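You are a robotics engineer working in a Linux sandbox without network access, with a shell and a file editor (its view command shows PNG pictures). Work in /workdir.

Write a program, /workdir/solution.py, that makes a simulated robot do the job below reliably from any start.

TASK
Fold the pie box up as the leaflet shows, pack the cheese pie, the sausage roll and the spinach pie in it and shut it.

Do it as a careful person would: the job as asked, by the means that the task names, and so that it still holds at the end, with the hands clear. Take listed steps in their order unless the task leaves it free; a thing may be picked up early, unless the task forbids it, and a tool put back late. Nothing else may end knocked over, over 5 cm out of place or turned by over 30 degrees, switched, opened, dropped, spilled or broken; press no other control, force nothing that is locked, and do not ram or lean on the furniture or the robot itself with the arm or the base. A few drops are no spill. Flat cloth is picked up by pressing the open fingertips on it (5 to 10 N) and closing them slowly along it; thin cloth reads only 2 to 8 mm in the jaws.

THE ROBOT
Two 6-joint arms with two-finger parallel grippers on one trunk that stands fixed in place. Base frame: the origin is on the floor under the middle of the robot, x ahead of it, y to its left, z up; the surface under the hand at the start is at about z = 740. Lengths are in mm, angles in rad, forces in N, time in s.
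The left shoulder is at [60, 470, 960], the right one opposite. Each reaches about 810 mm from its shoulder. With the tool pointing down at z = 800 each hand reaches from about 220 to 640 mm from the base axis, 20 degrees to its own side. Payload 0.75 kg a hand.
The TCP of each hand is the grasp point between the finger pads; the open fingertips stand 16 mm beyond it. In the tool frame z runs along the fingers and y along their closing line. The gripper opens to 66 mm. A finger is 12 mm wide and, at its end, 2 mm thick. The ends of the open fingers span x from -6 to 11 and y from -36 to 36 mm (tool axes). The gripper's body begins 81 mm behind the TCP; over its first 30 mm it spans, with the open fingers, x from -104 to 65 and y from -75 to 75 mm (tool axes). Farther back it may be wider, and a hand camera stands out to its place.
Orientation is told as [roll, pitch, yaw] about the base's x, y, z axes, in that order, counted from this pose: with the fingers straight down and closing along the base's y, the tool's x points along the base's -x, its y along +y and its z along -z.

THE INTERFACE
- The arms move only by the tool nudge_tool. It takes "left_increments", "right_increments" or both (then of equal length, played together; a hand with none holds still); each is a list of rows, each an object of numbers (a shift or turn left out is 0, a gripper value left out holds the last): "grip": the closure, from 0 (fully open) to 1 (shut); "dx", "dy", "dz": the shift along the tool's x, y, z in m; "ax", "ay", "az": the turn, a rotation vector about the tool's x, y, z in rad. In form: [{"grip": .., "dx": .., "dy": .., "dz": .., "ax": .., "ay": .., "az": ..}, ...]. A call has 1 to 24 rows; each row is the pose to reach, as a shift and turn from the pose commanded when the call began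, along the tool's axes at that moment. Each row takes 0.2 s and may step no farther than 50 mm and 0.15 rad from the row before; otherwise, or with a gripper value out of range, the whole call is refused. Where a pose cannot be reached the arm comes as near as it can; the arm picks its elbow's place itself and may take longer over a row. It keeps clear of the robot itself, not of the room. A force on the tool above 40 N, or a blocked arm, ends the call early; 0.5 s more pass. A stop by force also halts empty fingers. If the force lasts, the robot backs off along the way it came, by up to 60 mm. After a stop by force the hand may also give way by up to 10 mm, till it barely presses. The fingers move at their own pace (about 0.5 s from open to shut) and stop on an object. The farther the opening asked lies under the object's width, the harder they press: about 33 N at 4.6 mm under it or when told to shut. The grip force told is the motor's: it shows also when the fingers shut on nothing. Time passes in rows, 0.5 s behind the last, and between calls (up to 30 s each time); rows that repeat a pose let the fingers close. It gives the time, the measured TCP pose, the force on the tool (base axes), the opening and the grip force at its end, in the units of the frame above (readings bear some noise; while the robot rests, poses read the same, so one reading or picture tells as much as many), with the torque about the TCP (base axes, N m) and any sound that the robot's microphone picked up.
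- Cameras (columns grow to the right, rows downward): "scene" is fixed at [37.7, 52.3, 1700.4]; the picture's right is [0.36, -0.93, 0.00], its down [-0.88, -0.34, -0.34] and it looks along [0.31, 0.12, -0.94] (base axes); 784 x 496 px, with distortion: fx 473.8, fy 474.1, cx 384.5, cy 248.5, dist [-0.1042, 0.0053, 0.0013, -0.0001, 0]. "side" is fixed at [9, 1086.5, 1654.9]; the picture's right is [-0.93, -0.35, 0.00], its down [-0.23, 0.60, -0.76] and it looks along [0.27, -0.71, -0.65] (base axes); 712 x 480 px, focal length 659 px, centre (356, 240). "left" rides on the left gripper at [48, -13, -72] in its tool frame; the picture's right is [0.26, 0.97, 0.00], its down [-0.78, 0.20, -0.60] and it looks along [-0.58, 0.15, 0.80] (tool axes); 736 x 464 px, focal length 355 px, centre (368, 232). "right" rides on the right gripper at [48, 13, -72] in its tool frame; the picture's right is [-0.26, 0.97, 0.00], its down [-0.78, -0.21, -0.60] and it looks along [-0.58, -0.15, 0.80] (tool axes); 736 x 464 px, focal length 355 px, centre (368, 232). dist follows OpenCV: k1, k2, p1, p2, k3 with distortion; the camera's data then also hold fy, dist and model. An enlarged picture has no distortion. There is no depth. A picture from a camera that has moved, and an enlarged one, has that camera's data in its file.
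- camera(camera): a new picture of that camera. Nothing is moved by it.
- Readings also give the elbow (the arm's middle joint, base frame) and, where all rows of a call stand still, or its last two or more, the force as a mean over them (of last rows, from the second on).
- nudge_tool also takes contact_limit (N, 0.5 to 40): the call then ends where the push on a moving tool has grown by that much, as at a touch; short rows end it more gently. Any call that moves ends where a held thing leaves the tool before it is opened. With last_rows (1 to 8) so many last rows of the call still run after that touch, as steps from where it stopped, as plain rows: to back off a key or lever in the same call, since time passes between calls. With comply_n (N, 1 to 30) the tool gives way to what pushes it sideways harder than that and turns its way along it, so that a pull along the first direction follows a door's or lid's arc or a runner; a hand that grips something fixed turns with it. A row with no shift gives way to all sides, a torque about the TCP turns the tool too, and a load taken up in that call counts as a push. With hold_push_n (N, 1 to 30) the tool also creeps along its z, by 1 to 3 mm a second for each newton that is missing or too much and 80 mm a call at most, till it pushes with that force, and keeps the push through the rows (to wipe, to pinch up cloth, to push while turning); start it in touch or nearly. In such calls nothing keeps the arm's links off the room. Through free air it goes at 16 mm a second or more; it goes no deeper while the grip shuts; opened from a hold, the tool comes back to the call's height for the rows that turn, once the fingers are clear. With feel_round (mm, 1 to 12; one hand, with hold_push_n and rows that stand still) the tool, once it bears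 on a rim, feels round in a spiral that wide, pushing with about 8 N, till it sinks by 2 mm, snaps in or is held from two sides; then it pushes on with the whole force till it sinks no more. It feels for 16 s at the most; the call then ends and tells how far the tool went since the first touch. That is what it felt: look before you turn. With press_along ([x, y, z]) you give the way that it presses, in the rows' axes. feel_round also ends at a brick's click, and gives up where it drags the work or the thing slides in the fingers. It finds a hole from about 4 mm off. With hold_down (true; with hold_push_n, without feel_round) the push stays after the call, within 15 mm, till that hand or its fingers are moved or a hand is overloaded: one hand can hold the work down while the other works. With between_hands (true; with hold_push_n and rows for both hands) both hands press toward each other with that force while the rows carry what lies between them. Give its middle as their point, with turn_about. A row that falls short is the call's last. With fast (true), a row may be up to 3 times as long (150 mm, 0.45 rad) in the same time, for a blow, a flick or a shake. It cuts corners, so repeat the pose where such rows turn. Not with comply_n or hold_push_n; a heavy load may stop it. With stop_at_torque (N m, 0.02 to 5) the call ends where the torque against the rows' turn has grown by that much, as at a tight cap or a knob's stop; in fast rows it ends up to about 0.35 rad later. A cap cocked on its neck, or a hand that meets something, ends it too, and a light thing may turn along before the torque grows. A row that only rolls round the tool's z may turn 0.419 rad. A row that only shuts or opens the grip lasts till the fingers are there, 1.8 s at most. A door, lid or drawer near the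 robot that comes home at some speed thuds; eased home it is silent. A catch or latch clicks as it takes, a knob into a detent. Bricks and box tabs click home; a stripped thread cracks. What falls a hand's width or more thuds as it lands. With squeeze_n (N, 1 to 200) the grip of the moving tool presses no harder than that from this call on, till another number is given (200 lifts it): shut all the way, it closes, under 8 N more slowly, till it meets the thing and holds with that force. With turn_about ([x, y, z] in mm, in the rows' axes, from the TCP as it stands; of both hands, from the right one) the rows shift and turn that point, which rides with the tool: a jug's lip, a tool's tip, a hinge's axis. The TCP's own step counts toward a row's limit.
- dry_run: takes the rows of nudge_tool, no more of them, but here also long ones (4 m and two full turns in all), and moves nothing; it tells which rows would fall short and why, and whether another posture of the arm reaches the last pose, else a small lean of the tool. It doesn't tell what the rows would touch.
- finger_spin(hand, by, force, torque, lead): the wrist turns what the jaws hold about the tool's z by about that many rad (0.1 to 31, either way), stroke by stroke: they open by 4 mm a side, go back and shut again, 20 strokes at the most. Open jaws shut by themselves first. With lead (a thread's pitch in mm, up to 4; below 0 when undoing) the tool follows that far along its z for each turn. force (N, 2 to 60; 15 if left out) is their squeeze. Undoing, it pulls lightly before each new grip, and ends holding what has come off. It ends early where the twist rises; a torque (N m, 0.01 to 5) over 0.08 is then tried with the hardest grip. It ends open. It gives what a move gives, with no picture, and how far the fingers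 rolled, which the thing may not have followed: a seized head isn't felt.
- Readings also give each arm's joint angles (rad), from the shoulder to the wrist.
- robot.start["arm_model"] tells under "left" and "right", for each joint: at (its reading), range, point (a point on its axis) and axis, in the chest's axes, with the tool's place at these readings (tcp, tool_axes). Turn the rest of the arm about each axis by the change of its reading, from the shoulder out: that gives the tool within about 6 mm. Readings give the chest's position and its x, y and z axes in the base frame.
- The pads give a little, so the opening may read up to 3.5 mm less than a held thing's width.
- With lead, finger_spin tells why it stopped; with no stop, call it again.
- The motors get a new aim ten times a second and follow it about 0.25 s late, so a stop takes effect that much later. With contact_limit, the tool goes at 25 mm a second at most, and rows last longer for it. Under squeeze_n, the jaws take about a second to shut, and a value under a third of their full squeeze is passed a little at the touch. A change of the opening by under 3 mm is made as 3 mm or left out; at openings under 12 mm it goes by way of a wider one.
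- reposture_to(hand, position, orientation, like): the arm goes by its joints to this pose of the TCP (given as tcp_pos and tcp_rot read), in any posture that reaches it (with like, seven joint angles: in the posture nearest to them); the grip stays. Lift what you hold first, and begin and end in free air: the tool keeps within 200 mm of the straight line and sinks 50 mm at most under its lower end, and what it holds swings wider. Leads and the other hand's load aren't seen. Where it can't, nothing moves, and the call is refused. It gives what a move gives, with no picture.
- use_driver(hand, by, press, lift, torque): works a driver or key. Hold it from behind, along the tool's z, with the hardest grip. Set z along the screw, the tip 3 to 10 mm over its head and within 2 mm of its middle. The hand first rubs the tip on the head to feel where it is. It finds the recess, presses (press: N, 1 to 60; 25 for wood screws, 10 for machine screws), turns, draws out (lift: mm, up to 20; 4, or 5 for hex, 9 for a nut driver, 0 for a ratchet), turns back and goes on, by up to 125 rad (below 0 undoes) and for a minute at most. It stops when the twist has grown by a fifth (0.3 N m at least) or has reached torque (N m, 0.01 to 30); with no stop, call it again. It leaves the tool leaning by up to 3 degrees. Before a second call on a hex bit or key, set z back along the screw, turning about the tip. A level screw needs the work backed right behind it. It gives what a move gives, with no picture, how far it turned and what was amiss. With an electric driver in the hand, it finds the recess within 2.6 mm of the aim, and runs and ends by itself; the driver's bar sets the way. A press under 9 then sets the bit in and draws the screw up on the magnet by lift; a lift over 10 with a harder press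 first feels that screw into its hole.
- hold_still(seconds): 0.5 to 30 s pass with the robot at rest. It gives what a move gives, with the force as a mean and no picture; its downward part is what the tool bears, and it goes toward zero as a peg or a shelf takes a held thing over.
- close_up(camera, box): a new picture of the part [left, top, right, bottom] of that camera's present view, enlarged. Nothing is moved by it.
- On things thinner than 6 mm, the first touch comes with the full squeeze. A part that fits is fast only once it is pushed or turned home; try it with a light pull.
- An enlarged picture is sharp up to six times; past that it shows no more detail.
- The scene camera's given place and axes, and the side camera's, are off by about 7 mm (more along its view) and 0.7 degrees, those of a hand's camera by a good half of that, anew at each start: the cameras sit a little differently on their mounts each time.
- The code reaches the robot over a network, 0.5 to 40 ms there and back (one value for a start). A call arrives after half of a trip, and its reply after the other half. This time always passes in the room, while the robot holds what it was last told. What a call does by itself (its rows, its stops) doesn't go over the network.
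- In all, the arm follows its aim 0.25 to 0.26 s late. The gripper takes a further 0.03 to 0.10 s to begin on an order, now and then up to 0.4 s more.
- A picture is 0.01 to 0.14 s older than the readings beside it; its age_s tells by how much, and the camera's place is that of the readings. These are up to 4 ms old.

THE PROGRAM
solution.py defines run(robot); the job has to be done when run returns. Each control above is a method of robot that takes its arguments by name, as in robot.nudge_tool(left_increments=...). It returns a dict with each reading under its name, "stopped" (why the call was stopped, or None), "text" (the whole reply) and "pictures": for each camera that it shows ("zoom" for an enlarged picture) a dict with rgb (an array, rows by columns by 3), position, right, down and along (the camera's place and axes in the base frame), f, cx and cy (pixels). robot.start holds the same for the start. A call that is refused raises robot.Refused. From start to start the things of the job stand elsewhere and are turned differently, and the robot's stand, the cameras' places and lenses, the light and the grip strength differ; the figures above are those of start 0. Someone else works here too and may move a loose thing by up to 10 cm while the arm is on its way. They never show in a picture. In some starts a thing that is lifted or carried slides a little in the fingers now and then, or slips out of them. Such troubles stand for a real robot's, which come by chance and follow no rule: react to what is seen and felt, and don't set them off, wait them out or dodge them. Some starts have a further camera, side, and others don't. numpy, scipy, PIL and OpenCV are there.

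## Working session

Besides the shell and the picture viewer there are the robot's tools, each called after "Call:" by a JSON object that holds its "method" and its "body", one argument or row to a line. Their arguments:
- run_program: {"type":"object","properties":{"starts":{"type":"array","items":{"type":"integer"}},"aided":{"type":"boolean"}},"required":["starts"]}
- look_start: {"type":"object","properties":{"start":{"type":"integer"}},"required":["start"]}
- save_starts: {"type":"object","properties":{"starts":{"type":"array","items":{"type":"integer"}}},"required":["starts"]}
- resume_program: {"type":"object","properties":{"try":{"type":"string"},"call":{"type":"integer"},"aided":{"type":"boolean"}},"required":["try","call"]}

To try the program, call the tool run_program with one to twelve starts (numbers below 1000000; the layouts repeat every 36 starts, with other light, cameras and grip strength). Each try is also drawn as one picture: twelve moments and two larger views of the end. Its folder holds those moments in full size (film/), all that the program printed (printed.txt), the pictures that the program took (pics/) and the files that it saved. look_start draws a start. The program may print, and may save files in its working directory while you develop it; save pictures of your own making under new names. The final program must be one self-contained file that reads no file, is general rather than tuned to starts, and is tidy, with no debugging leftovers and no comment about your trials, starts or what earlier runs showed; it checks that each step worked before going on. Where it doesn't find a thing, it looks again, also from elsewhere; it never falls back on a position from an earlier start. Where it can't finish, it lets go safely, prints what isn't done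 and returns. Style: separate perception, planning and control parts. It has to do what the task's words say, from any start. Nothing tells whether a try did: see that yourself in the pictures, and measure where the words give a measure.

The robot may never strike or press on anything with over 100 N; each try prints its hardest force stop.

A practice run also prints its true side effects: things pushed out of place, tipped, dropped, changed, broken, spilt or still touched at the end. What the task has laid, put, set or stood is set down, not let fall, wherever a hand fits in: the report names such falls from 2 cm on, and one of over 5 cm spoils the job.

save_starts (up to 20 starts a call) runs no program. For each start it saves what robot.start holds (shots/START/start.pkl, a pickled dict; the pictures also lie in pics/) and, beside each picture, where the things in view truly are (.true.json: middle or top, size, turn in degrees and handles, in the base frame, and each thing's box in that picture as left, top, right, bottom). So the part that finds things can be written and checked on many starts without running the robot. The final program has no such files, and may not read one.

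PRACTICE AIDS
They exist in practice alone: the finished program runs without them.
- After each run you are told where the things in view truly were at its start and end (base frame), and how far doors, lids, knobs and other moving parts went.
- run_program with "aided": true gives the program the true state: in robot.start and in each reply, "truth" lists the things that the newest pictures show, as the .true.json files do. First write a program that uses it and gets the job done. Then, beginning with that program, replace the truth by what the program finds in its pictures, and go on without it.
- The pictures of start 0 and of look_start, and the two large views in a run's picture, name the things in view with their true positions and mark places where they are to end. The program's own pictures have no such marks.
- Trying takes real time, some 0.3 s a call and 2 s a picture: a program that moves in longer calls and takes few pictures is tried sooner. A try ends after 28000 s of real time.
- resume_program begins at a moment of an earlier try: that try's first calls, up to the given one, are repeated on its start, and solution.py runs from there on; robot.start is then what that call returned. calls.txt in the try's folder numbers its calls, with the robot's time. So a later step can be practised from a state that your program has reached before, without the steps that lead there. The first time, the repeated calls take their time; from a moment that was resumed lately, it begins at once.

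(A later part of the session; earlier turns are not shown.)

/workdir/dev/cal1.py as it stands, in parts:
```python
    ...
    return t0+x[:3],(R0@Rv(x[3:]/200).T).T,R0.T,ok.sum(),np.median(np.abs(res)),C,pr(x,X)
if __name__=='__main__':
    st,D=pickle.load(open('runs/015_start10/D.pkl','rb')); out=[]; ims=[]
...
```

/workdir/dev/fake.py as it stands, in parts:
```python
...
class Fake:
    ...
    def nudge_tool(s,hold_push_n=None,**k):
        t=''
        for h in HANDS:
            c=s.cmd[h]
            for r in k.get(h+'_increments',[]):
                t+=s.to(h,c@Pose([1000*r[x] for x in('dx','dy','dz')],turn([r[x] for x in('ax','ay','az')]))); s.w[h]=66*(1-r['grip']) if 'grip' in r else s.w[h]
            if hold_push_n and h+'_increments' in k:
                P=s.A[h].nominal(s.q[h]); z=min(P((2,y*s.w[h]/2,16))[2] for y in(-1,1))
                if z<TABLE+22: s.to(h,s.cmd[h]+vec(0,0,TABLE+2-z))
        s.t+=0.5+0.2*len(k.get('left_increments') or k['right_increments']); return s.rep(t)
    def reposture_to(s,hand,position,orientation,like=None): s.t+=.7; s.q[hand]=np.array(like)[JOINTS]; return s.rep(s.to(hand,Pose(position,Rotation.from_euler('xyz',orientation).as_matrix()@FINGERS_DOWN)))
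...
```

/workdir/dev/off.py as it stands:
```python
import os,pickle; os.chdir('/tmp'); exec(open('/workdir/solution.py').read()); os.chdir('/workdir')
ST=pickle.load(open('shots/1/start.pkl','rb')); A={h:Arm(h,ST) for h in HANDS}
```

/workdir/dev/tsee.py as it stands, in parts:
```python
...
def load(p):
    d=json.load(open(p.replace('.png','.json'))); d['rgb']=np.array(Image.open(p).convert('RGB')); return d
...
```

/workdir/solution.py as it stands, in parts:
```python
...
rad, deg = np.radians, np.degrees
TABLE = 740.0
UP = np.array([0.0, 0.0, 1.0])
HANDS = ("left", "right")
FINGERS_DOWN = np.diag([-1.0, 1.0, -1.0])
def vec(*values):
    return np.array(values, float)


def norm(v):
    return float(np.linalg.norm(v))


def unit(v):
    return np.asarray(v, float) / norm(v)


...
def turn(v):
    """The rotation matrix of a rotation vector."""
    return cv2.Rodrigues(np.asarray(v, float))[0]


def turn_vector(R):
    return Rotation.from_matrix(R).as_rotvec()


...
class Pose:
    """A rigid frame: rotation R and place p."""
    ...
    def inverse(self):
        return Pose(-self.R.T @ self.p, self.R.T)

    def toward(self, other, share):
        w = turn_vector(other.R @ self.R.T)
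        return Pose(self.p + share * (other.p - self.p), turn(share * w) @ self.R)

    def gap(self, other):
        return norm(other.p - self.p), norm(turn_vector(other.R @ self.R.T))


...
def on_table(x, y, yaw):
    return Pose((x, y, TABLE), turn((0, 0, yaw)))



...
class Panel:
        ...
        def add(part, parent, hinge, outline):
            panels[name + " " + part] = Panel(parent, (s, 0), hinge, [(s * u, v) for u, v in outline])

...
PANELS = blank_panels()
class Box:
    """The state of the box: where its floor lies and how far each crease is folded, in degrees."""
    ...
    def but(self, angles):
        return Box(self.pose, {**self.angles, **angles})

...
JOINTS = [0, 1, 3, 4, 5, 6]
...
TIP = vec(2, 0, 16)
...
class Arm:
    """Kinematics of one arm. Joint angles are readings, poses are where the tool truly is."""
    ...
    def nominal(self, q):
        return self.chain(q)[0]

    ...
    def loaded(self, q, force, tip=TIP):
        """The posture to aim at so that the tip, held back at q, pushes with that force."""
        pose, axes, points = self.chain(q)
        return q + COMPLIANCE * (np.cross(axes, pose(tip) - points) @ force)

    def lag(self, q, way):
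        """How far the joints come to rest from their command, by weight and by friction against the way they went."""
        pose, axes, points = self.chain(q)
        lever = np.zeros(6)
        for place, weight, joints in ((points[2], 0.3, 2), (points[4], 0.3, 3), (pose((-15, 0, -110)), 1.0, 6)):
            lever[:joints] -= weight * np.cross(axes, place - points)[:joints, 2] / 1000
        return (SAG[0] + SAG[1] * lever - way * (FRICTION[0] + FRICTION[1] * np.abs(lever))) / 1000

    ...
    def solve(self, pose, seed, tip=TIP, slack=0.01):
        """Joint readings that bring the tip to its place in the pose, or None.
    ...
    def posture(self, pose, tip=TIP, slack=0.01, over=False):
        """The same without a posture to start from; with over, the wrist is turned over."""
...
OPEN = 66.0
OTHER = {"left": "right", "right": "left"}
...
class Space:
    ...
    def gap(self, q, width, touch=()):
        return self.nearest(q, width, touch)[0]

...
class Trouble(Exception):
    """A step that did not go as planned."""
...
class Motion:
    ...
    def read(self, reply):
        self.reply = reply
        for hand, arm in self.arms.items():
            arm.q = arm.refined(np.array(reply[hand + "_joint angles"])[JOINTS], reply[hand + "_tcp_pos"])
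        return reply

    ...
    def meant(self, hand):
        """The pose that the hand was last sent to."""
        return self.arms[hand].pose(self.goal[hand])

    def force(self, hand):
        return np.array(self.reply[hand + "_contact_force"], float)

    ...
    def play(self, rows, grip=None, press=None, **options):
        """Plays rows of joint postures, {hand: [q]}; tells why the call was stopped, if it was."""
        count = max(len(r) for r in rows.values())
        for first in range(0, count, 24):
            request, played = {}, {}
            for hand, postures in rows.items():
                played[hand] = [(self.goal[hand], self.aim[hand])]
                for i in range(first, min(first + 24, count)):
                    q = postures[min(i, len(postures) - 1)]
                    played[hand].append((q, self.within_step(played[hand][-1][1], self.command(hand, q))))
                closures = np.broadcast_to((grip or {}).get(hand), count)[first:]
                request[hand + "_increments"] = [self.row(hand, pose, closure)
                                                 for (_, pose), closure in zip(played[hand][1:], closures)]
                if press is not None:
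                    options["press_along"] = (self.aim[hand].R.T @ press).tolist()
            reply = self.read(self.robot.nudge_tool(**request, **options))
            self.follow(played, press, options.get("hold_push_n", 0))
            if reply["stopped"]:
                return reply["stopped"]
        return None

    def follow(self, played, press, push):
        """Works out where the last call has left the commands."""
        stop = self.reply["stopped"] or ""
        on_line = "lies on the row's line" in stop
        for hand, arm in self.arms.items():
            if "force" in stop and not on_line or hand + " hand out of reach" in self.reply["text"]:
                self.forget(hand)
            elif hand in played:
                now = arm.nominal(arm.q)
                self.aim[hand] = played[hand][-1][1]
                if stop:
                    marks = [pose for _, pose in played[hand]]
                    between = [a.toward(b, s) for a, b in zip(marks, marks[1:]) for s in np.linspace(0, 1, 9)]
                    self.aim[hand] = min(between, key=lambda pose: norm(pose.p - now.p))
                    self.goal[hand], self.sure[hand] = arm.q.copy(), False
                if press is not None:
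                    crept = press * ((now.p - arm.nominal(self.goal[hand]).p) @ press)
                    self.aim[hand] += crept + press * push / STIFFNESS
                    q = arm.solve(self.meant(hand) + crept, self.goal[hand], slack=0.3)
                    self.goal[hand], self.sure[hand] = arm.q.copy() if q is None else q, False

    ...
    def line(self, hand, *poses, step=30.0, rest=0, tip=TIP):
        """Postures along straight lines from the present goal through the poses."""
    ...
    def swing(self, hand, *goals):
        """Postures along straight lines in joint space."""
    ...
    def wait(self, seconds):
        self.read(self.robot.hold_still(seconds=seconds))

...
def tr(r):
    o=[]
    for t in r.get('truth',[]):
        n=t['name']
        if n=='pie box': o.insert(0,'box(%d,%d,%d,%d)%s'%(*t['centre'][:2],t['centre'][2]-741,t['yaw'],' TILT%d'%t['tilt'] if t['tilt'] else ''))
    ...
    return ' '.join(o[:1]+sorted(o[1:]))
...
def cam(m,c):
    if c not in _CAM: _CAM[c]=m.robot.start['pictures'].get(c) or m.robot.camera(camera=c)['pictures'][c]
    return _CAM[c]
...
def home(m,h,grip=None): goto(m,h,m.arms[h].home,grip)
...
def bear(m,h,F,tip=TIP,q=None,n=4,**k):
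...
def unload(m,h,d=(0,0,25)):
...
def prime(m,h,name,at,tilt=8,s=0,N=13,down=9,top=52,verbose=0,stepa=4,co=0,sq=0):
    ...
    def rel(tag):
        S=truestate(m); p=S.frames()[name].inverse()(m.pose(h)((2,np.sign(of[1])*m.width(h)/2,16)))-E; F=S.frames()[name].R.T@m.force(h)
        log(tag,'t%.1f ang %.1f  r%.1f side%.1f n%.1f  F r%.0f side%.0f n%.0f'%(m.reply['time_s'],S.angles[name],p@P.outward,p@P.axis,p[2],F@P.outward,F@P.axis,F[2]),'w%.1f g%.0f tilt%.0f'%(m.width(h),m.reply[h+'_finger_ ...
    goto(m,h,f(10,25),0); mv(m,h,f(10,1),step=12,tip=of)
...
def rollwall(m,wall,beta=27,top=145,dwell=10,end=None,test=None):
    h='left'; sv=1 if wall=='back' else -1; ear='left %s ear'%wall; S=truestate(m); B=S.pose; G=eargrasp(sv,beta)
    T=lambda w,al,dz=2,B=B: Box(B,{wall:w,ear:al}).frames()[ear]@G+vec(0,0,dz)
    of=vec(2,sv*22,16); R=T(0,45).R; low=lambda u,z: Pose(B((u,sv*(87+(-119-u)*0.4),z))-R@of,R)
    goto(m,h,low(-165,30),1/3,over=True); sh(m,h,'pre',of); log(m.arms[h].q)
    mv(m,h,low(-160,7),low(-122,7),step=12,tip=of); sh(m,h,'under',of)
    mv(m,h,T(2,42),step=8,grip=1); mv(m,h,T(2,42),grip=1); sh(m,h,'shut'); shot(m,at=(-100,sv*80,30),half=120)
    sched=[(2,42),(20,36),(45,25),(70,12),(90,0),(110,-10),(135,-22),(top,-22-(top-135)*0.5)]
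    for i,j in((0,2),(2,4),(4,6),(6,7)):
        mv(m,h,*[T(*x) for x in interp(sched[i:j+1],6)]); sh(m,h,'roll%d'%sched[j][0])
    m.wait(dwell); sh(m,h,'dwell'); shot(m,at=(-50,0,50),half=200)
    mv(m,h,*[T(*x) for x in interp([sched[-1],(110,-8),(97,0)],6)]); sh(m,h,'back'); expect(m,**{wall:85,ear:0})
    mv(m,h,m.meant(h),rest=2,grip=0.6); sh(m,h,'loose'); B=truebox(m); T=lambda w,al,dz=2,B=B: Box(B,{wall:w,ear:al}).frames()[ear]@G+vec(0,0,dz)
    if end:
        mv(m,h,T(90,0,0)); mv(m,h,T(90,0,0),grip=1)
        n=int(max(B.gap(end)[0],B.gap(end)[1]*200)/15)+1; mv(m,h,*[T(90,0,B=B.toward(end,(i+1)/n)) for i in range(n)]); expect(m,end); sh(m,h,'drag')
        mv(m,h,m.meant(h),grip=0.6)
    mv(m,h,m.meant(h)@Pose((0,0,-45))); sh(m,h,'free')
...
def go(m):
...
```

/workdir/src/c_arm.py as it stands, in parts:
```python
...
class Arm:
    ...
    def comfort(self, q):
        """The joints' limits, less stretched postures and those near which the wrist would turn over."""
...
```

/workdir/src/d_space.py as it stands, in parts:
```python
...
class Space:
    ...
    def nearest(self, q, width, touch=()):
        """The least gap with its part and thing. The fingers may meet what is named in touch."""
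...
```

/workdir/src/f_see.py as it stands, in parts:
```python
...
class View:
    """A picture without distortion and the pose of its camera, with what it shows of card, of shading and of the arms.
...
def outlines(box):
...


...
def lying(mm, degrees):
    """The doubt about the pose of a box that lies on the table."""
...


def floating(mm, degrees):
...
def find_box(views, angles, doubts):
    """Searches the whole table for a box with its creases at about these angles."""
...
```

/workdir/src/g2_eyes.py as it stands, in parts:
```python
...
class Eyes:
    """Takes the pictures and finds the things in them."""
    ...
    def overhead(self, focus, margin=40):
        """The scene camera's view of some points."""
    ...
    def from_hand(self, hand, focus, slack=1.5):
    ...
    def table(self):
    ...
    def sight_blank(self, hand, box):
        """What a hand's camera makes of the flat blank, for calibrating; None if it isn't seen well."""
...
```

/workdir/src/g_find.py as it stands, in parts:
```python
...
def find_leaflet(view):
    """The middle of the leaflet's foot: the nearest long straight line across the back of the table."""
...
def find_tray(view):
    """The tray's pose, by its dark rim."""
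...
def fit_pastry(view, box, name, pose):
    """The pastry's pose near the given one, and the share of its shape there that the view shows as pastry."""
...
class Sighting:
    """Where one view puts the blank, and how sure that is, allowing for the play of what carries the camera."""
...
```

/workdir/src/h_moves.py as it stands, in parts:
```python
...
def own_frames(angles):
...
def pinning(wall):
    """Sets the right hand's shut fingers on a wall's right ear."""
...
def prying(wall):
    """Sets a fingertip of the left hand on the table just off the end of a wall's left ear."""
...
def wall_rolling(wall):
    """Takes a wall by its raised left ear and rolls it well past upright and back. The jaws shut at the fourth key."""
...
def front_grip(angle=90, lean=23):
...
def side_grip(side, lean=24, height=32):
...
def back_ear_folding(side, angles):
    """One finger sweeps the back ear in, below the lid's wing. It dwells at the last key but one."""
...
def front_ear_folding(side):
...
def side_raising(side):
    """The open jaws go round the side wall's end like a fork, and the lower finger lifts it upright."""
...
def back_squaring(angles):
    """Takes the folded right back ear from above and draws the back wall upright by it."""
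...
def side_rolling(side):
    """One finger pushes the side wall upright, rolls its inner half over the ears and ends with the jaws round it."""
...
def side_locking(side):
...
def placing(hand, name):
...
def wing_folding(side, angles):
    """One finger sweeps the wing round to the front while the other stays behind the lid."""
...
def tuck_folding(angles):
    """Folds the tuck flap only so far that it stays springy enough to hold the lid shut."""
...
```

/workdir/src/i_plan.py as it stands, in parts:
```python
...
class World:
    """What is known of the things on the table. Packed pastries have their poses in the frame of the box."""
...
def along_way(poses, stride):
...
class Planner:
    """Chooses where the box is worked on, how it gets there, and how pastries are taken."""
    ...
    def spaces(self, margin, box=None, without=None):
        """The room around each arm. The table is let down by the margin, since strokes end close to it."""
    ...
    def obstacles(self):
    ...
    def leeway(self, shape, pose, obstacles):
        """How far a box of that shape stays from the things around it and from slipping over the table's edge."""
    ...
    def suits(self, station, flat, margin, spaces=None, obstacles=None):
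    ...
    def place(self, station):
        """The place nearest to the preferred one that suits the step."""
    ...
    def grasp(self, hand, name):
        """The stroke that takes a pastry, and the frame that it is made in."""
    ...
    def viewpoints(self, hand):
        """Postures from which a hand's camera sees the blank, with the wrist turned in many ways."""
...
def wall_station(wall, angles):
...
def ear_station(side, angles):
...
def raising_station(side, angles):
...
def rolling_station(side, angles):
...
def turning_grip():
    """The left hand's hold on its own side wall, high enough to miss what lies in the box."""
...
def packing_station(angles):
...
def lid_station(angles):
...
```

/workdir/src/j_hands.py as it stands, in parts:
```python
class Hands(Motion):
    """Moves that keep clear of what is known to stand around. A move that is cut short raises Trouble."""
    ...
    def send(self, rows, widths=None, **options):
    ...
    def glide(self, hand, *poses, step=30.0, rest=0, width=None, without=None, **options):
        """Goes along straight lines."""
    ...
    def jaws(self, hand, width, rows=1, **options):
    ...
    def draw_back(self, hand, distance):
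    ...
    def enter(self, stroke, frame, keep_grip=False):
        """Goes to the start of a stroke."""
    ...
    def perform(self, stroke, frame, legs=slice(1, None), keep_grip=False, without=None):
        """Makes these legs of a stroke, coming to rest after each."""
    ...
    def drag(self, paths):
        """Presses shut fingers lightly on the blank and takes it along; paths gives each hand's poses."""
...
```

```bash
cd /workdir; cat > src/k_job.py <<'E'


class Hold:
    """A hand's hold on the box: the tool in the box's frame, the box's place on the table and how it is lifted from there."""

    def __init__(self, grasp, flat):
        self.grasp, self.flat, self.lift = grasp, flat, Pose()

    @property
    def lifted(self):
        return self.lift.R[2, 2] < 0.999


def close_to(a, b, mm, degrees):
    shift, angle = a.gap(b)
    return shift < mm and angle < rad(degrees)


class Job:
    """Does the steps in their order. What is seen of the box tells which step is next, so a failed one is done again."""

    TRIES = 4

    def __init__(self, robot):
        self.world = World()
        self.hands = Hands(robot, self.world)
        self.eyes = Eyes(self.hands)
        self.planner = Planner(self.hands.arms, self.world)
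        self.holds, self.locked = {}, set()
        self.surveyed, self.carried = False, None

    @property
    def box(self):
        return self.world.box

    @property
    def angles(self):
        return self.world.box.angles

    def steps(self):
        """Each step's name, whether it is done, and how it is done."""
        angles = self.angles if self.box else Box(Pose()).angles
        yield "find the things", self.surveyed, self.survey
        for wall in WALLS:
            yield "raise the %s wall" % wall, angles[wall] > 62, partial(self.raise_wall, wall)
        for side in ("right", "left"):
            locked = side in self.locked
            for wall in WALLS:
                ear = "%s %s ear" % (side, wall)
                yield "fold the %s in" % ear, locked or angles[ear] > 70, partial(self.fold_ear, side, wall)
            yield "raise the %s side" % side, locked or angles[side + " outer"] > 35, partial(self.raise_side, side)
            if side == "right":
                yield "set the back wall upright", locked or angles["back"] > 83, self.square_back
            yield "roll and lock the %s side" % side, locked, partial(self.lock_side, side)
        for name in BERTHS:
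            yield "pack the %s" % name, name in self.world.packed, partial(self.pack, name)
        yield "fold the lid's left wing", angles["left wing"] > 80, partial(self.fold_wing, "left")
        yield "fold the tuck flap", angles["tuck"] > 48, self.fold_tuck
        yield "fold the lid's right wing", angles["right wing"] > 80, partial(self.fold_wing, "right")
        yield "shut the lid", angles["lid"] > 84, self.shut

    def run(self):
        tries = Counter()
        while True:
            left = [(name, step) for name, done, step in self.steps() if not done]
            if not left or tries[left[0][0]] >= self.TRIES:
                break
            name, step = left[0]
            tries[name] += 1
            self.attempt(name, step)
        self.clear_hands()
        print("Not done: " + "; ".join(name for name, _ in left) if left else "The box is folded, packed and shut.")

    def attempt(self, name, step):
        try:
            step()
        except (Trouble, self.hands.robot.Refused) as trouble:
            print("Could not %s: %s" % (name, trouble))
            self.recover()

    def clear_hands(self):
        """Sets down what is held, lets go and takes both hands out of the way, as far as that can be done."""
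        moves = [self.put_back] + [partial(self.let_go, hand) for hand in list(self.holds)]
        moves += [partial(self.withdraw, hand) for hand in HANDS]
        for move in moves:
            try:
                move()
            except (Trouble, self.hands.robot.Refused) as trouble:
                print("While clearing the hands: %s" % trouble)
        self.holds = {}

    def withdraw(self, hand):
        hands = self.hands
        if np.abs(hands.goal[hand] - hands.arms[hand].home).max() > 0.05:
            hands.send({hand: hands.toward(hand, hands.arms[hand].q.copy(), 2)}, {hand: max(hands.width(hand), 26)},
                       squeeze_n=200)
            try:
                hands.draw_back(hand, 50)
            finally:
                hands.home(hand)

    def put_back(self):
        """Sets a pastry that is still in the hand down where it was taken."""
        if self.carried is not None:
            (stroke, frame), self.carried = self.carried, None
            if self.hands.width(stroke.hand) > 15:
                self.hands.enter(stroke, frame, keep_grip=True)
                self.hands.send({stroke.hand: self.hands.line(stroke.hand, frame @ stroke.end + UP, step=12)})
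                self.hands.jaws(stroke.hand, OPEN, 3, squeeze_n=200)

    def recover(self):
        self.clear_hands()
        if self.surveyed:
            try:
                self.look(doubt=20)
            except Trouble as trouble:
                print("While looking again: %s" % trouble)

    def survey(self):
        hands, world = self.hands, self.world
        hands.send({hand: hands.swing(hand, arm.home) for hand, arm in hands.arms.items()}, dict.fromkeys(HANDS, OPEN))
        view = self.eyes.table()
        fit = find_box([view], {}, {})
        if fit.agreement < 0.6:
            raise Trouble("the blank is not to be seen")
        world.box = fit.box
        self.find_things(view)
        self.calibrate()
        self.find_things(self.eyes.table())
        self.surveyed = True

    def find_things(self, view):
        world, reach = self.world, np.vstack(outlines(self.box))
        leaflet = find_leaflet(view) or on_table(reach[:, 0].max(), 0, 0)
        world.leaflet = leaflet @ Pose((max(0, leaflet.inverse()(reach)[:, 0].max() + 4), 0, 0))
        world.near_edge = reach[:, 0].min()
        world.tray = find_tray(view)
        world.pastries = find_pastries(view, self.box, leaflet, list(PASTRIES))

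    def calibrate(self):
        sightings = {}
        for hand in HANDS:
            sightings[hand] = []
            for q in self.planner.viewpoints(hand):
                self.hands.go(hand, q)
                sightings[hand] += filter(None, [self.eyes.sight_blank(hand, self.box)])
            self.hands.home(hand)
            if len(sightings[hand]) < 3:
                raise Trouble("the %s hand's camera does not see the blank well" % hand)
        fit = Fit([self.eyes.overhead(np.vstack(outlines(self.box)))], self.box, floating(15, 2), {}).solve()
        if not close_to(fit.box.pose, self.box.pose, 25, 4):
            raise Trouble("the blank has been moved")
        self.eyes.scene, pose = calibrate(self.hands.arms, Sighting(fit, 0.1), sightings)
        self.world.box = Box(pose)

    def look(self, expected=None, doubt=0, pose_doubt=None):
        """Brings what is known of the box up to date; expected tells where creases should be that were worked on."""
        box = self.box.but(expected or {})
        doubts = {**{name: doubt for name in CREEP if doubt}, **dict.fromkeys(expected or (), 20)}
        if pose_doubt is None:
            pose_doubt = floating(4, 2.5) if any(hold.lifted for hold in self.holds.values()) else lying(8, 4)
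        self.world.box = self.perceive(box, pose_doubt, doubts)

    def perceive(self, box, pose_doubt, doubts):
        fit = self.eyes.box(box, pose_doubt, doubts)
        if fit.agreement < 0.6:
            fit = self.eyes.box(box, lying(60, 20), doubts)
        if fit.agreement < 0.6:
            raise Trouble("the box is not where it should be")
        return fit.box

    def confirm(self):
        """Looks again once a hand has arrived, since the box may have been moved meanwhile."""
        before = self.box.pose
        self.look()
        if not close_to(before, self.box.pose, 12, 6):
            raise Trouble("the box has been moved")

    def approach(self, plan):
        """Goes to the start of the stroke that plan makes from the creases' angles, and gives that stroke."""
        self.hands.enter(plan(self.angles), self.box.pose)
        self.confirm()
        return plan(self.angles)

    def take(self, hand, plan):
        """Pinches the box."""
        stroke = self.approach(plan)
        self.hands.perform(stroke, self.box.pose)
        self.hands.jaws(hand, 0, 2)
        self.holds[hand] = Hold(stroke.end, self.box.pose)

    def let_go(self, hand, distance=70):
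        hold = self.holds.get(hand)
        if hold:
            if hold.lifted:
                self.move_box(hand, [hold.flat @ hold.lift, hold.flat])
            del self.holds[hand]
            self.hands.jaws(hand, 28, 2)
            self.hands.draw_back(hand, distance)

    def move_box(self, hand, poses):
        self.hands.glide(hand, *[pose @ self.holds[hand].grasp for pose in along_way(poses, 14)], rest=1)
        self.world.box = Box(poses[-1], self.angles)

    def carry(self, hand, station):
        """Takes the held box to its place for a step, lifted on the way as it is at the higher end."""
        hold, goal = self.holds[hand], self.planner.place(station)
        if close_to(hold.flat @ hold.lift, goal @ station.lift, 13, 4.5):
            return
        self.hands.home(OTHER[hand])
        lift = min(hold.lift, station.lift, key=lambda pose: pose.R[2, 2])
        way = [pose @ lift for pose in self.planner.way(hold.flat, goal, lift)]
        self.move_box(hand, [hold.flat @ hold.lift] + way + [goal @ station.lift])
        hold.flat, hold.lift = goal, station.lift
        self.confirm()

    def slide(self, station):
        """Slides the flat-sided blank to its place for a step with a fingertip of each hand."""
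        goal = self.planner.place(station)
        for _ in range(5):
            if close_to(self.box.pose, goal, 25, 8) and self.planner.suits(station, self.box.pose, 5):
                return
            way = [self.box.pose] + along_way(self.planner.way(self.box.pose, goal), 12)
            paths = {hand: self.planner.pad(hand, way) for hand in HANDS}
            paths = {hand: path for hand, path in paths.items() if len(path) > min(3, len(way) - 1)}
            if not paths:
                break
            count = min(len(path) for path in paths.values())
            for hand, path in paths.items():
                self.hands.go(hand, self.hands.arms[hand].posture(path[0] + 27 * UP), 0)
            self.confirm()
            self.hands.drag({hand: path[:count] for hand, path in paths.items()})
            self.world.box = Box(way[count - 1], self.angles)
            self.look(pose_doubt=lying(25, 12))
        raise Trouble("the blank does not slide to its place")

    def pry_ear(self, wall):
        """The right hand pins the blank while the left hand lifts the wall's left ear off the table."""
        hands, ear = self.hands, "left %s ear" % wall
        hands.enter(prying(wall), self.box.pose)
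        hands.perform(self.approach(lambda angles: pinning(wall)), self.box.pose)
        hands.pin("right", 22)
        for _ in range(3):
            self.look()
            hands.enter(prying(wall), self.box.pose)
            hands.perform(prying(wall), self.box.pose)
            hands.pry("left", self.box.pose((-143, WALLS[wall] * 85, 0)), -self.box.pose.R[:, 0], EAR_LENGTH)
            self.look({ear: 22})
            if self.angles[ear] > 15:
                break
        hands.unload("right", vec(0, -20, 50))
        hands.home("right")
        if self.angles[ear] <= 15:
            raise Trouble("the ear stays flat")

    def raise_wall(self, wall):
        hands, ear = self.hands, "left %s ear" % wall
        self.slide(wall_station(wall, self.angles))
        if self.angles[ear] <= 15:
            self.pry_ear(wall)
        hands.home("right")
        stroke = self.approach(lambda angles: wall_rolling(wall))
        hands.perform(stroke, self.box.pose, slice(1, 4))
        hands.jaws("left", 0)
        hands.perform(stroke, self.box.pose, slice(4, -1))
        hands.wait(10)
        hands.perform(stroke, self.box.pose, slice(-1, None))
        hands.jaws("left", 28, 3)
        hands.draw_back("left", 50)
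        self.world.box = self.box.but({wall: 85, ear: 0})
        hands.home("left")
        self.look({wall: 84, ear: 0}, pose_doubt=lying(15, 7))

    def hold_for(self, side):
        """Has the other hand hold the box while a side is folded; gives that hand."""
        hand = OTHER[side]
        if hand not in self.holds:
            self.let_go(side)
            if side == "right":
                self.hands.home("right")
                self.take(hand, lambda angles: front_grip(angles["front"]))
                self.holds[hand].grasp = front_grip().end
                self.hands.glide(hand, self.box.pose @ front_grip().end, rest=1)
                self.world.box = self.box.but({"front": 90})
            else:
                self.hands.home("left")
                self.take(hand, lambda angles: side_grip("right"))
        return hand

    def fold_ear(self, side, wall):
        self.carry(self.hold_for(side), ear_station(side, self.angles))
        stroke = back_ear_folding(side, self.angles) if wall == "back" else front_ear_folding(side)
        self.sweep(stroke, -2, 8, {"%s %s ear" % (side, wall): 86})

    def sweep(self, stroke, pause, seconds, expected):
        """Makes a folding stroke, holding the crease at its farthest for a while so that it sets, and looks."""
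        self.hands.enter(stroke, self.box.pose)
        self.hands.perform(stroke, self.box.pose, slice(1, pause))
        self.hands.wait(seconds)
        self.hands.perform(stroke, self.box.pose, slice(pause, None))
        self.look(expected)

    def raise_side(self, side):
        self.carry(self.hold_for(side), raising_station(side, self.angles))
        self.sweep(side_raising(side), -4, 4, {side + " outer": 48})

    def square_back(self):
        self.carry(self.hold_for("right"), rolling_station("right", self.angles))
        self.let_go("left", 45)
        self.look({"front": 88})
        self.hands.perform(self.approach(back_squaring), self.box.pose, slice(1, 3))
        self.hands.jaws("left", 0)
        self.hands.perform(back_squaring(self.angles), self.box.pose, slice(3, None))
        self.hands.jaws("left", 0)
        self.hands.jaws("left", 26, 2)
        self.hands.glide("left", self.hands.meant("left") + 70 * UP)
        self.look({"back": 86})

    def lock_side(self, side):
        """Rolls the side's inner wall over the ears, squeezes it flat and presses its tabs into the floor's slots."""
        hands = self.hands
        self.carry(self.hold_for(side), rolling_station(side, self.angles))
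        stroke, squeezing, clicks = side_rolling(side), self.box.pose @ side_locking(side), hands.clicks
        hands.enter(stroke, self.box.pose)
        hands.perform(stroke, self.box.pose)
        hands.glide(side, squeezing, rest=5, width=0)
        hands.jaws(side, 0, 4, squeeze_n=6)
        q = hands.arms[side].q.copy()
        for force in (12, 17, 22, 28):
            if hands.clicks < clicks + 2:
                hands.bear(side, -force * UP, q, rows=2)
        hands.send({side: [hands.arms[side].q.copy()] * 3}, {side: 22}, squeeze_n=200)
        self.world.box = self.box.but({side + " " + part: 90 for part in ("outer", "top", "inner")})
        if hands.clicks < clicks + 2:
            raise Trouble("the tabs did not click home")
        self.locked.add(side)
        hands.draw_back(side, 70)
        self.look({"back": 90})

    def set_at(self, station):
        """Has the left hand slide the made-up box to its place for a step, unless it stands there."""
        for hand in list(self.holds):
            self.let_go(hand)
        goal = self.planner.place(station)
        if not (close_to(self.box.pose, goal, 25, 8) and self.planner.suits(station, self.box.pose, 5)):
            self.hands.home("right")
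            self.take("left", lambda angles: turning_grip())
            self.carry("left", station)
            self.let_go("left")
            self.hands.home("left")
            self.look()

    def find_pastries(self):
        view = self.eyes.table()
        self.world.tray = find_tray(view) or self.world.tray
        names = [name for name in PASTRIES if name not in self.world.packed]
        self.world.pastries = find_pastries(view, self.box, self.world.leaflet, names)

    def spot(self, hand, name):
        """Where the hand's camera shows a pastry that was last seen close by, or None."""
        pose = self.world.pastries[name]
        view = self.eyes.from_hand(hand, pose(PASTRIES[name].points * (2.5, 2.5, 1)))
        pose, share = fit_pastry(view, self.box, name, pose)
        return pose if share > 0.4 else None

    def pack(self, name):
        hands, hand, world, width = self.hands, "right", self.world, PASTRIES[name].width
        self.set_at(packing_station(self.angles))
        hands.home(*HANDS)
        self.find_pastries()
        if name not in world.pastries:
            raise Trouble("it is not to be seen")
        stroke, frame = self.planner.grasp(hand, name)
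        hands.enter(stroke, frame)
        before, now = world.pastries[name], self.spot(hand, name)
        if now is None or not close_to(before, now, 12, 15):
            raise Trouble("it has been moved")
        frame = now @ before.inverse() @ frame
        del world.pastries[name]
        hands.perform(stroke, frame)
        hands.jaws(hand, OPEN)
        self.carried = stroke, frame
        hands.jaws(hand, 0, 8, squeeze_n=4)
        hands.glide(hand, hands.meant(hand) + 90 * UP, step=20)
        self.feel(hand, width)
        stroke = placing(hand, name)
        hands.enter(stroke, self.box.pose, keep_grip=True)
        self.confirm()
        self.feel(hand, width)
        hands.perform(stroke, self.box.pose, keep_grip=True)
        self.feel(hand, width)
        hands.jaws(hand, hands.width(hand) + 12, 4)
        self.carried = None
        world.packed[name] = Pose((BERTHS[name].u, BERTHS[name].v, 2))
        hands.glide(hand, hands.meant(hand) @ Pose((0, 0, -25)), self.box.pose @ stroke.start, step=15, squeeze_n=200)
        hands.home(hand)
        self.look()

    def feel(self, hand, width):
        if not width - 16 < self.hands.width(hand) < width + 6:
            raise Trouble("it is not in the jaws as it should be")

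    def hold_lid(self):
        if "right" not in self.holds:
            self.set_at(lid_station(self.angles))
            self.take("right", lid_grip)

    def fold_wing(self, side):
        if side == "left":
            self.hold_lid()
        elif "left" not in self.holds:
            self.take("left", tuck_grip)
            self.let_go("right", 80)
        self.sweep(wing_folding(side, self.angles), -3, 8, {side + " wing": 90})

    def fold_tuck(self):
        self.hold_lid()
        self.sweep(tuck_folding(self.angles), -3, 0.5, {"tuck": 62})

    def shut(self):
        hands = self.hands
        self.set_at(lid_station(self.angles))
        hands.home("right")
        hands.perform(self.approach(shutting), self.box.pose)
        hands.wait(10)
        hands.glide("left", hands.meant("left") + 60 * UP, step=10)
        self.world.box = self.box.but({"lid": 90, "tuck": 88})
        hands.home("left")
        hands.wait(10)
        self.look({"lid": 90, "tuck": 88})


def run(robot):
    Job(robot).run()
E
cat > dev/hook.py <<'E'

# ---------------------------------------------------------------- dev hook
import pickle, time, os, traceback
np.set_printoptions(precision=1, suppress=True, linewidth=200)
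_LOG=open('log.txt','w')
def log(*a):
    _LOG.write(' '.join(str(x) for x in a)+'\n'); _LOG.flush()
TN={'front wall':'front','back wall':'back','lid':'lid','tuck flap':'tuck'}
for _s in('left','right'): TN.update({_s+' front ear':_s+' front ear',_s+' back ear':_s+' back ear',_s+' outer wall':_s+' outer',_s+' wall top':_s+' top',_s+' inner wall':_s+' inner',_s+' lid wing':_s+' wing'})
SH={n:{'front':'FW','back':'BW','lid':'LID','tuck':'TK'}.get(n) or ''.join(w[0] for w in n.split()).upper() for n in PANELS}
class T: box=None; ang={}; mid={}; pies={}; n=0; looks=[]; pics=[]; mute=set(); cpu=0
def fv(v): return '[%s]'%' '.join('%.0f'%x for x in v)
def note_truth(r):
    pts={}
    for t in r.get('truth') or []:
        n=t['name']
        if n=='pie box': T.box=on_table(*t['centre'][:2],rad(t['yaw'])); T.tilt=t['tilt']; pts['floor']=t['centre']
        elif n[8:] in TN and n.startswith('pie box'): T.ang[TN[n[8:]]]=t['now']; pts[TN[n[8:]]]=t['centre']
        elif n in PASTRIES or n=='pastry tray': T.pies[n]=t
    if 'floor' in pts and T.tilt>1:
        F=own_frames(T.ang); k=[n for n in pts if n in('floor','front','back','lid','tuck','left outer','right outer','left wing','right wing')]
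        mid=lambda n:(PANELS[n].corners.min(0)+PANELS[n].corners.max(0))/2
        A=np.array([F[n](mid(n)) for n in k]); B=np.array([pts[n] for n in k],float)
        if len(k)>3:
            R=Rotation.align_vectors(B-B.mean(0),A-A.mean(0))[0].as_matrix(); T.box=Pose(np.array(pts['floor'])-R@UP,R)
def tbox(): return Box(T.box,T.ang)
def st(b,thr=3.5):
    tl=deg(np.arccos(min(1,b.pose.R[2,2])))
    return 'box(%.0f,%.0f,%.0f)%s '%(*b.pose.p[:2],deg(b.yaw),' z%.0f tilt%.0f'%(b.pose.p[2]-TABLE,tl) if tl>1 else '')+' '.join('%s=%.0f'%(SH[n],a) for n,a in b.angles.items() if abs(a)>thr and not(n in T.mute and abs(a-90)<4))
def pies():
    return ' '.join('%s%s/%d/%d'%(k[:2],fv(T.box.inverse()(t['centre'])),(t['yaw']-deg(Box(T.box).yaw)+90)%180-90,t['tilt']) for k,t in T.pies.items() if k in PASTRIES and norm(T.box.inverse()(t['centre']))<130)
class Proxy:
    def __init__(s,r): s.r=r; s.start=r.start; s.Refused=r.Refused; note_truth(r.start)
    def __getattr__(s,n):
        def f(**k):
            r=getattr(s.r,n)(**k); T.n+=1; note_truth(r); s.job.trace(n,k,r); return r
        return f
_View=View.__init__
def _view(s,picture,pose,focus,slack=0.0):
    _View(s,picture,pose,focus,slack); s.meta=dict(n=T.n,p=pose.p,R=pose.R,focus=np.array(focus),slack=slack,f=picture['f'],cx=picture['cx'],cy=picture['cy']); T.pics.append(s.meta)
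View.__init__=_view
raw=lambda b:(b.pose.p,b.pose.R,dict(b.angles))
class Dev(Job):
    def __init__(s,robot):
        p=Proxy(robot); p.job=s; s.trace=lambda *a:None; super().__init__(p); del s.trace; s.last=''
    def trace(s,n,k,r):
        if n not in('nudge_tool','reposture_to','hold_still'): return
        snd=[l[:110] for l in r['text'].split('\n') if any(x in l for x in('sound','heard','out of reach'))]
        now=st(tbox()) if T.box else ''
        if now!=s.last or snd or r['stopped']:
            o=[]
            for h in HANDS:
                if h+'_increments' in k:
                    a=s.hands.arms[h]; q=np.array(r[h+'_joint angles'])[JOINTS]; B=T.box or s.box.pose
                    o.append('%s%s w%.0f F%s'%(h[0],fv(B.inverse()(a.pose(q)(TIP))),r[h+'_width'],fv(B.R.T@r[h+'_contact_force'])))
            log('    #%d t%.0f'%(T.n,r['time_s']),*o,now,(r['stopped'] or '')[:90],*snd); s.last=now
    def perceive(s,box,pose_doubt,doubts):
        T.pics=[]; t=time.process_time(); err=None
        if TRUTH:
            fit=s.eyes.box(box,pose_doubt,doubts); b=fit.box; ag='ag%.2f/%d'%(fit.agreement,fit.matched)
        else:
            ag=''
            try: b=super().perceive(box,pose_doubt,doubts)
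            except Trouble as e: b=box; err=e
        if T.box:
            tb=tbox(); d=tb.pose.inverse()@b.pose; e=['%s%+.0f'%(SH[n],b.angles[n]-a) for n,a in tb.angles.items() if abs(b.angles[n]-a)>4]
            log('  look #%d v%d %s %.1fs d%s r%s'%(T.n,len(T.pics),ag,time.process_time()-t,fv(d.p),fv(deg(turn_vector(d.R)))),*e,'LOST' if err else '')
        else: log('  look #%d'%T.n,st(b),'LOST' if err else '')
        T.looks.append(dict(pics=T.pics,prior=raw(box),pose_doubt=pose_doubt,doubts=doubts,truth=raw(tbox()) if T.box else None,step=s.step,got=raw(b),pies=dict(T.pies),arms={h:(a.pose().p,a.pose().R,s.hands.width(h)) for h,a in s.hands.arms.items()},holds=list(s.holds)))
        if err: raise err
        return tbox() if TRUTH else b
    def spot(s,hand,name):
        p=super().spot(hand,name); t=T.pies.get(name)
        if t: log('  spot #%d'%T.n,name,'scene',fv(s.world.pastries[name].p[:2]-t['centre'][:2]),'hand',p and fv(p.p[:2]-t['centre'][:2]),p and '%.0f'%((deg(Box(p).yaw)-t['yaw']+90)%180-90))
        return p
    def attempt(s,name,step):
        s.step=name; log('== %s  #%d t%.0f cpu%.0f'%(name,T.n,s.hands.reply['time_s'],time.process_time()),st(tbox()) if T.box else '',pies() if T.box else '')
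        if STOP and name.startswith(STOP): raise StopIteration
        def g():
            try: step()
            except Exception as e: log('!! %s: %s'%(name,e),'<'.join(f.name for f in traceback.extract_tb(e.__traceback__)[:0:-1])); raise
        super().attempt(name,g)
        T.mute|={n for n in PANELS if any(n.startswith(x) and 'wing' not in n for x in s.locked)}
        if name.startswith('find'):
            for h,a in s.hands.arms.items(): log('  cal',h,deg(a.offsets),a.mount.p,a.stand(a.shoulder)-a.shoulder)
            if T.box and s.box: d=T.box.inverse()@s.box.pose; log('  blank err',d.p,deg(turn_vector(d.R)),'leaflet',s.world.leaflet.p,'tray',s.world.tray and s.world.tray.p,list(s.world.pastries))
        s.states=getattr(s,'states',{}); h=s.hands
        s.states[T.n]=pickle.dumps(pack_state((s.world,s.holds,s.locked,s.surveyed,s.eyes.scene,h.aim,h.goal,h.way,h.sure,{k:(a.offsets,a.mount,a.stand) for k,a in h.arms.items()})))
        pickle.dump(dict(looks=T.looks,states=s.states),open('rec.pkl','wb'))
def pack_state(x):
    if isinstance(x,dict): return {k:pack_state(v) for k,v in x.items()}
    if isinstance(x,(tuple,list)): return type(x)(pack_state(v) for v in x)
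    if isinstance(x,(Pose,Box,World,Hold)): return {'__c':type(x).__name__,**pack_state(vars(x))}
    return x
def unpack_state(x):
    if isinstance(x,dict):
        d={k:unpack_state(v) for k,v in x.items() if k!='__c'}
        if '__c' not in x: return d
        o=object.__new__(globals()[x['__c']]); o.__dict__.update(d); return o
    return type(x)(unpack_state(v) for v in x) if isinstance(x,(tuple,list)) else x
def run(robot):
    j=Dev(robot)
    if STATE:
        h=j.hands; w,j.holds,j.locked,j.surveyed,j.eyes.scene,h.aim,h.goal,h.way,h.sure,cal=unpack_state(pickle.loads(STATE[1])); j.world.__dict__.update(vars(w)); T.n=STATE[0]
        for k,a in h.arms.items(): a.offsets,a.mount,a.stand=cal[k]
        T.ang=dict(j.angles); j.eyes.table(); j.step='resume'
    try: j.run()
    except StopIteration: pass
    log('END t%.0f cpu%.0f'%(j.hands.reply['time_s'],time.process_time()),st(tbox()) if T.box else '',pies() if T.box else '')
E
cat > mk <<'E'
#!/usr/bin/env python3
"""./mk [final] [truth] [stop=NAME] [from=RUN:CALL] [with=file]"""
import sys,glob,pickle,py_compile
a=dict((x.split('=',1)+[True])[:2] for x in sys.argv[1:])
s=''.join(open(f).read() for f in sorted(glob.glob('/workdir/src/*.py'),key=lambda f:f.replace('g2_','gz_')))
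if 'final' not in a:
    state=None
    if 'from' in a:
        r,c=map(int,a['from'].split(':')); state=c,pickle.load(open(glob.glob('/workdir/runs/%03d_*/rec.pkl'%r)[0],'rb'))['states'][c]
    s+='\nTRUTH=%r; STOP=%r; STATE=%r\n'%('truth' in a,a.get('stop'),state)+open('/workdir/dev/hook.py').read()
    if 'with' in a: s+=open(a['with']).read()
out=a.get('out','/workdir/solution.py'); open(out,'w').write(s); py_compile.compile(out,doraise=True)
E
cat > dev/fake2.py <<'E'
# kinematic stand-in, beliefs taken as true: python3 dev/fake2.py 0 1 2 ...
import sys,os,pickle,json,glob,time,subprocess
subprocess.run(['/workdir/mk','final','out=/tmp/sol.py']); exec(open('/tmp/sol.py').read())
np.set_printoptions(precision=1,suppress=True)
class Fake:
    class Refused(Exception): pass
    def __init__(s,st):
        s.st=st; s.A={h:Arm(h,st) for h in HANDS}; s.q={h:s.A[h].home.copy() for h in HANDS}; s.w={h:66 for h in HANDS}; s.t=0; s.F={h:np.zeros(3) for h in HANDS}; s.obj=0
        [setattr(a,'comfort',lambda q,a=a:a.limits.T) for a in s.A.values()]; s.cmd={h:s.A[h].nominal(s.q[h]-s.A[h].lag(s.q[h],0)) for h in HANDS}; s.start={**st,**s.rep()}; s.start['pictures']=st['pictures']
    def rep(s,text=''):
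        r={'time_s':s.t,'stopped':None,'text':text+' click'}
        for h in HANDS: r.update({h+'_joint angles':np.insert(s.q[h],2,0).tolist(),h+'_tcp_pos':s.A[h].nominal(s.q[h]).p,h+'_width':s.w[h],h+'_contact_force':s.F[h],h+'_finger_force':0})
        return r
    def to(s,h,P):
        q=s.A[h].solve(P,s.q[h],slack=.02)
        if q is None: return h+' hand out of reach'
        q=q+s.A[h].lag(q,0); s.cmd[h]=P
        A=s.A[h]; tip=min((vec(2,y*s.w[h]/2,16) for y in(-1,1)),key=lambda t:A.nominal(q)(t)[2]); p=A.nominal(q)(tip); s.F[h]=np.zeros(3)
        if p[2]<TABLE+1:
            an=A.nominal(s.q[h])(tip); an[2]=TABLE+1; C=np.stack([A.nominal(A.loaded(q,e,tip))(tip)-p for e in np.eye(3)],1)
            for _ in range(60):
                F=np.linalg.solve(C,an-p)
                if norm(F[:2])<=1.3*F[2]: break
                an[:2]-=0.7*unit(F[:2])
            q=A.loaded(q,F,tip); s.F[h]=F
        s.q[h]=q; return ''
    def nudge_tool(s,hold_push_n=None,**k):
        t=''
        for h in HANDS:
            c=s.cmd[h]
            for r in k.get(h+'_increments',[]):
                t+=s.to(h,c@Pose([1000*r[x] for x in('dx','dy','dz')],turn([r[x] for x in('ax','ay','az')]))); s.w[h]=66*(1-r['grip']) if 'grip' in r else s.w[h]
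            if hold_push_n and h+'_increments' in k:
                P=s.A[h].nominal(s.q[h]); z=min(P((2,y*s.w[h]/2,16))[2] for y in(-1,1))
                if z<TABLE+22: s.to(h,s.cmd[h]+vec(0,0,TABLE+2-z))
        s.t+=0.5+0.2*len(k.get('left_increments') or k['right_increments']); return s.rep(t)
    def reposture_to(s,hand,position,orientation,like=None): s.t+=.7; s.q[hand]=np.array(like)[JOINTS]; return s.rep(s.to(hand,Pose(position,Rotation.from_euler('xyz',orientation).as_matrix()@FINGERS_DOWN)))
    def hold_still(s,seconds): s.t+=seconds; return s.rep()
import traceback
class J(Job):
    TRIES=2
    def survey(s):
        w=s.world; w.box,w.tray,w.leaflet,pies=s.lay; w.pastries=dict(pies); reach=np.vstack(outlines(s.box)); w.near_edge=reach[:,0].min()
        w.leaflet=w.leaflet@Pose((max(0,w.leaflet.inverse()(reach)[:,0].max()+4),0,0)); s.surveyed=True; s.o=[]
        for h in HANDS:
            n=len(list(s.planner.viewpoints(h)))
            if n<5: s.o.append('views %s %d'%(h,n))
    def perceive(s,box,*a): return box.but({'back':79}) if box.angles['back']==84 else box
    def find_pastries(s): pass
    def spot(s,h,n): return s.world.pastries[n]
    def feel(s,*a): pass
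    def attempt(s,name,step):
        t=time.time()
        def g():
            try: step()
            except Exception as e: s.o.append('\n   !! %s: %s %s\n  '%(name,e,'<'.join(f.name for f in traceback.extract_tb(e.__traceback__)[:0:-1]))); raise
        b=s.box; super().attempt(name,g)
        if b is None or not close_to(b.pose,s.box.pose,3,1): f=s.holds.get('left') or s.holds.get('right'); p=f.flat if f else s.box.pose; s.o.append('%s(%d,%d,%d)'%(''.join(w[0] for w in name.split() if w!='the'),*p.p[:2],round(deg(Box(p).yaw))))
        if time.time()-t>6: s.o.append('[%.0fs]'%(time.time()-t))
def layout(n):
    t=json.load(open(glob.glob('/workdir/shots/%d/pics/*scene.true.json'%n)[0])); t=t if isinstance(t,list) else t.get('things',t); o={x['name']:x for x in t}
    P=lambda k:on_table(*o[k]['centre'][:2],rad(o[k]['yaw'])); tr=json.load(open('/workdir/dev/trays.json'))[n]; lf=json.load(open('/workdir/dev/leaflets.json'))[n]
    return Box(P('pie box')),on_table(*tr[:2],rad(tr[2])),on_table(*lf[:2],rad(lf[2])),{k:P(k) for k in PASTRIES}
print_=print
if __name__=='__main__':
  for n in map(int,sys.argv[1:]):
    print=lambda *a:None
    j=J(Fake(pickle.load(open('/workdir/shots/%d/start.pkl'%n,'rb')))); j.lay=layout(n); t=time.time(); j.run(); print_(n,*j.o,'t%.0f cpu%.0f'%(j.hands.reply['time_s'],time.time()-t),flush=True)
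E
export OMP_NUM_THREADS=1; time python3 dev/fake2.py 1
```

```text
1 ft(371,172,-96) rfw(420,195,-106) frbei(385,150,-102) rrs(370,140,-92) sbwu(416,124,-100) [19s] [19s] flbei(395,138,-87) rls(395,150,-83) ralls(453,102,-68) pcp(342,88,-3) fllw(385,150,-86) t656 cpu64
real	1m5.347s
user	1m5.038s
sys	0m0.129s
```

```bash
cd /workdir; cat > dev/why.py <<'E'
import sys; a_=sys.argv[1:]; sys.argv=sys.argv[:1]; exec(open('/workdir/dev/fake2.py').read())
n=int(a_[0]); j=J(Fake(pickle.load(open('/workdir/shots/%d/start.pkl'%n,'rb')))); j.lay=layout(n); j.survey(); P=j.planner
A=dict(j.angles); S={}
S['back']=wall_station('back',A); A=dict(A,back=83); S['front']=wall_station('front',A); A=dict(A,front=90,back=80)
for side in('right','left'):
    S['ear '+side]=ear_station(side,A); A={**A,side+' back ear':86,side+' front ear':86}; S['raise '+side]=raising_station(side,A); A={**A,side+' outer':48}; S['roll '+side]=rolling_station(side,A)
    A={**A,'back':90,**{side+' '+k:90 for k in('outer','top','inner')}}
S['pack']=packing_station(A); S['lid']=lid_station(A)
def why(k,at=None):
    s=S[k]; x,y,yaw=at or s.preferred; pose=on_table(x,y,rad(yaw))@s.lift; sp=P.spaces(14); print(k,(x,y,yaw),'leeway',[round(P.leeway(h,pose,P.obstacles())) for h in s.shapes])
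    for st in s.strokes:
        arm=P.arms[st.hand]; q=None; o=[]
        for tool,w in st.keys:
            q=arm.posture(pose@tool,slack=.06,over=st.over) if q is None else arm.solve(pose@tool,q,slack=.06)
            if q is None: o.append('NONE'); continue
            lo,hi=arm.comfort(q); m=np.minimum(q-lo,hi-q); g=sp[st.hand].nearest(q,w,('table',))
            o.append(('j%d:%.2f'%(m.argmin(),m.min()) if m.min()<.15 else '.')+('%s/%s:%d'%(g[2],g[1],g[0]) if g[0]<16 else ''))
        if any(x!='.' for x in o): print('    ',st.hand,*o)
if len(a_)>1: why(a_[1],tuple(map(float,a_[2:])) or None)
else:
    for k in S: why(k)
E
python3 dev/why.py 1
```

```text
back (np.float64(355.0), np.float64(185.0), np.float64(-96.0)) leeway [23, 21]
     left j4:0.14 . . . . . . . .
front (np.float64(420.0), np.float64(195.0), np.float64(-106.0)) leeway [69, 69]
     right . j4:0.13
ear right (np.float64(385.0), np.float64(150.0), np.float64(-102.0)) leeway [89]
raise right (np.float64(370.0), np.float64(140.0), np.float64(-92.0)) leeway [71]
roll right (np.float64(368.0), np.float64(160.0), np.float64(-80.0)) leeway [84]
     right j5:0.00 j5:0.09 . . . . . j1:0.10
     left . j4:0.11
     right . j1:0.09
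ear left (np.float64(395.0), np.float64(150.0), np.float64(-83.0)) leeway [121]
     right . j1:0.07
raise left (np.float64(395.0), np.float64(150.0), np.float64(-83.0)) leeway [112]
     left . . . . . j4:0.14 . . . .
roll left (np.float64(405.0), np.float64(150.0), np.float64(-72.0)) leeway [89]
     left j5:0.00 j5:0.00 NONE j4:0.11 j4:0.13 . . .
     right . j1:0.05
pack (np.float64(330.0), np.float64(100.0), np.float64(-3.0)) leeway [14]
     right . . j1:0.09 j1:0.06
     right . . . j1:0.08
     right . . j1:0.12 j1:0.11
     left . .deck/minus finger:11
lid (np.float64(385.0), np.float64(150.0), np.float64(-86.0)) leeway [116]
```

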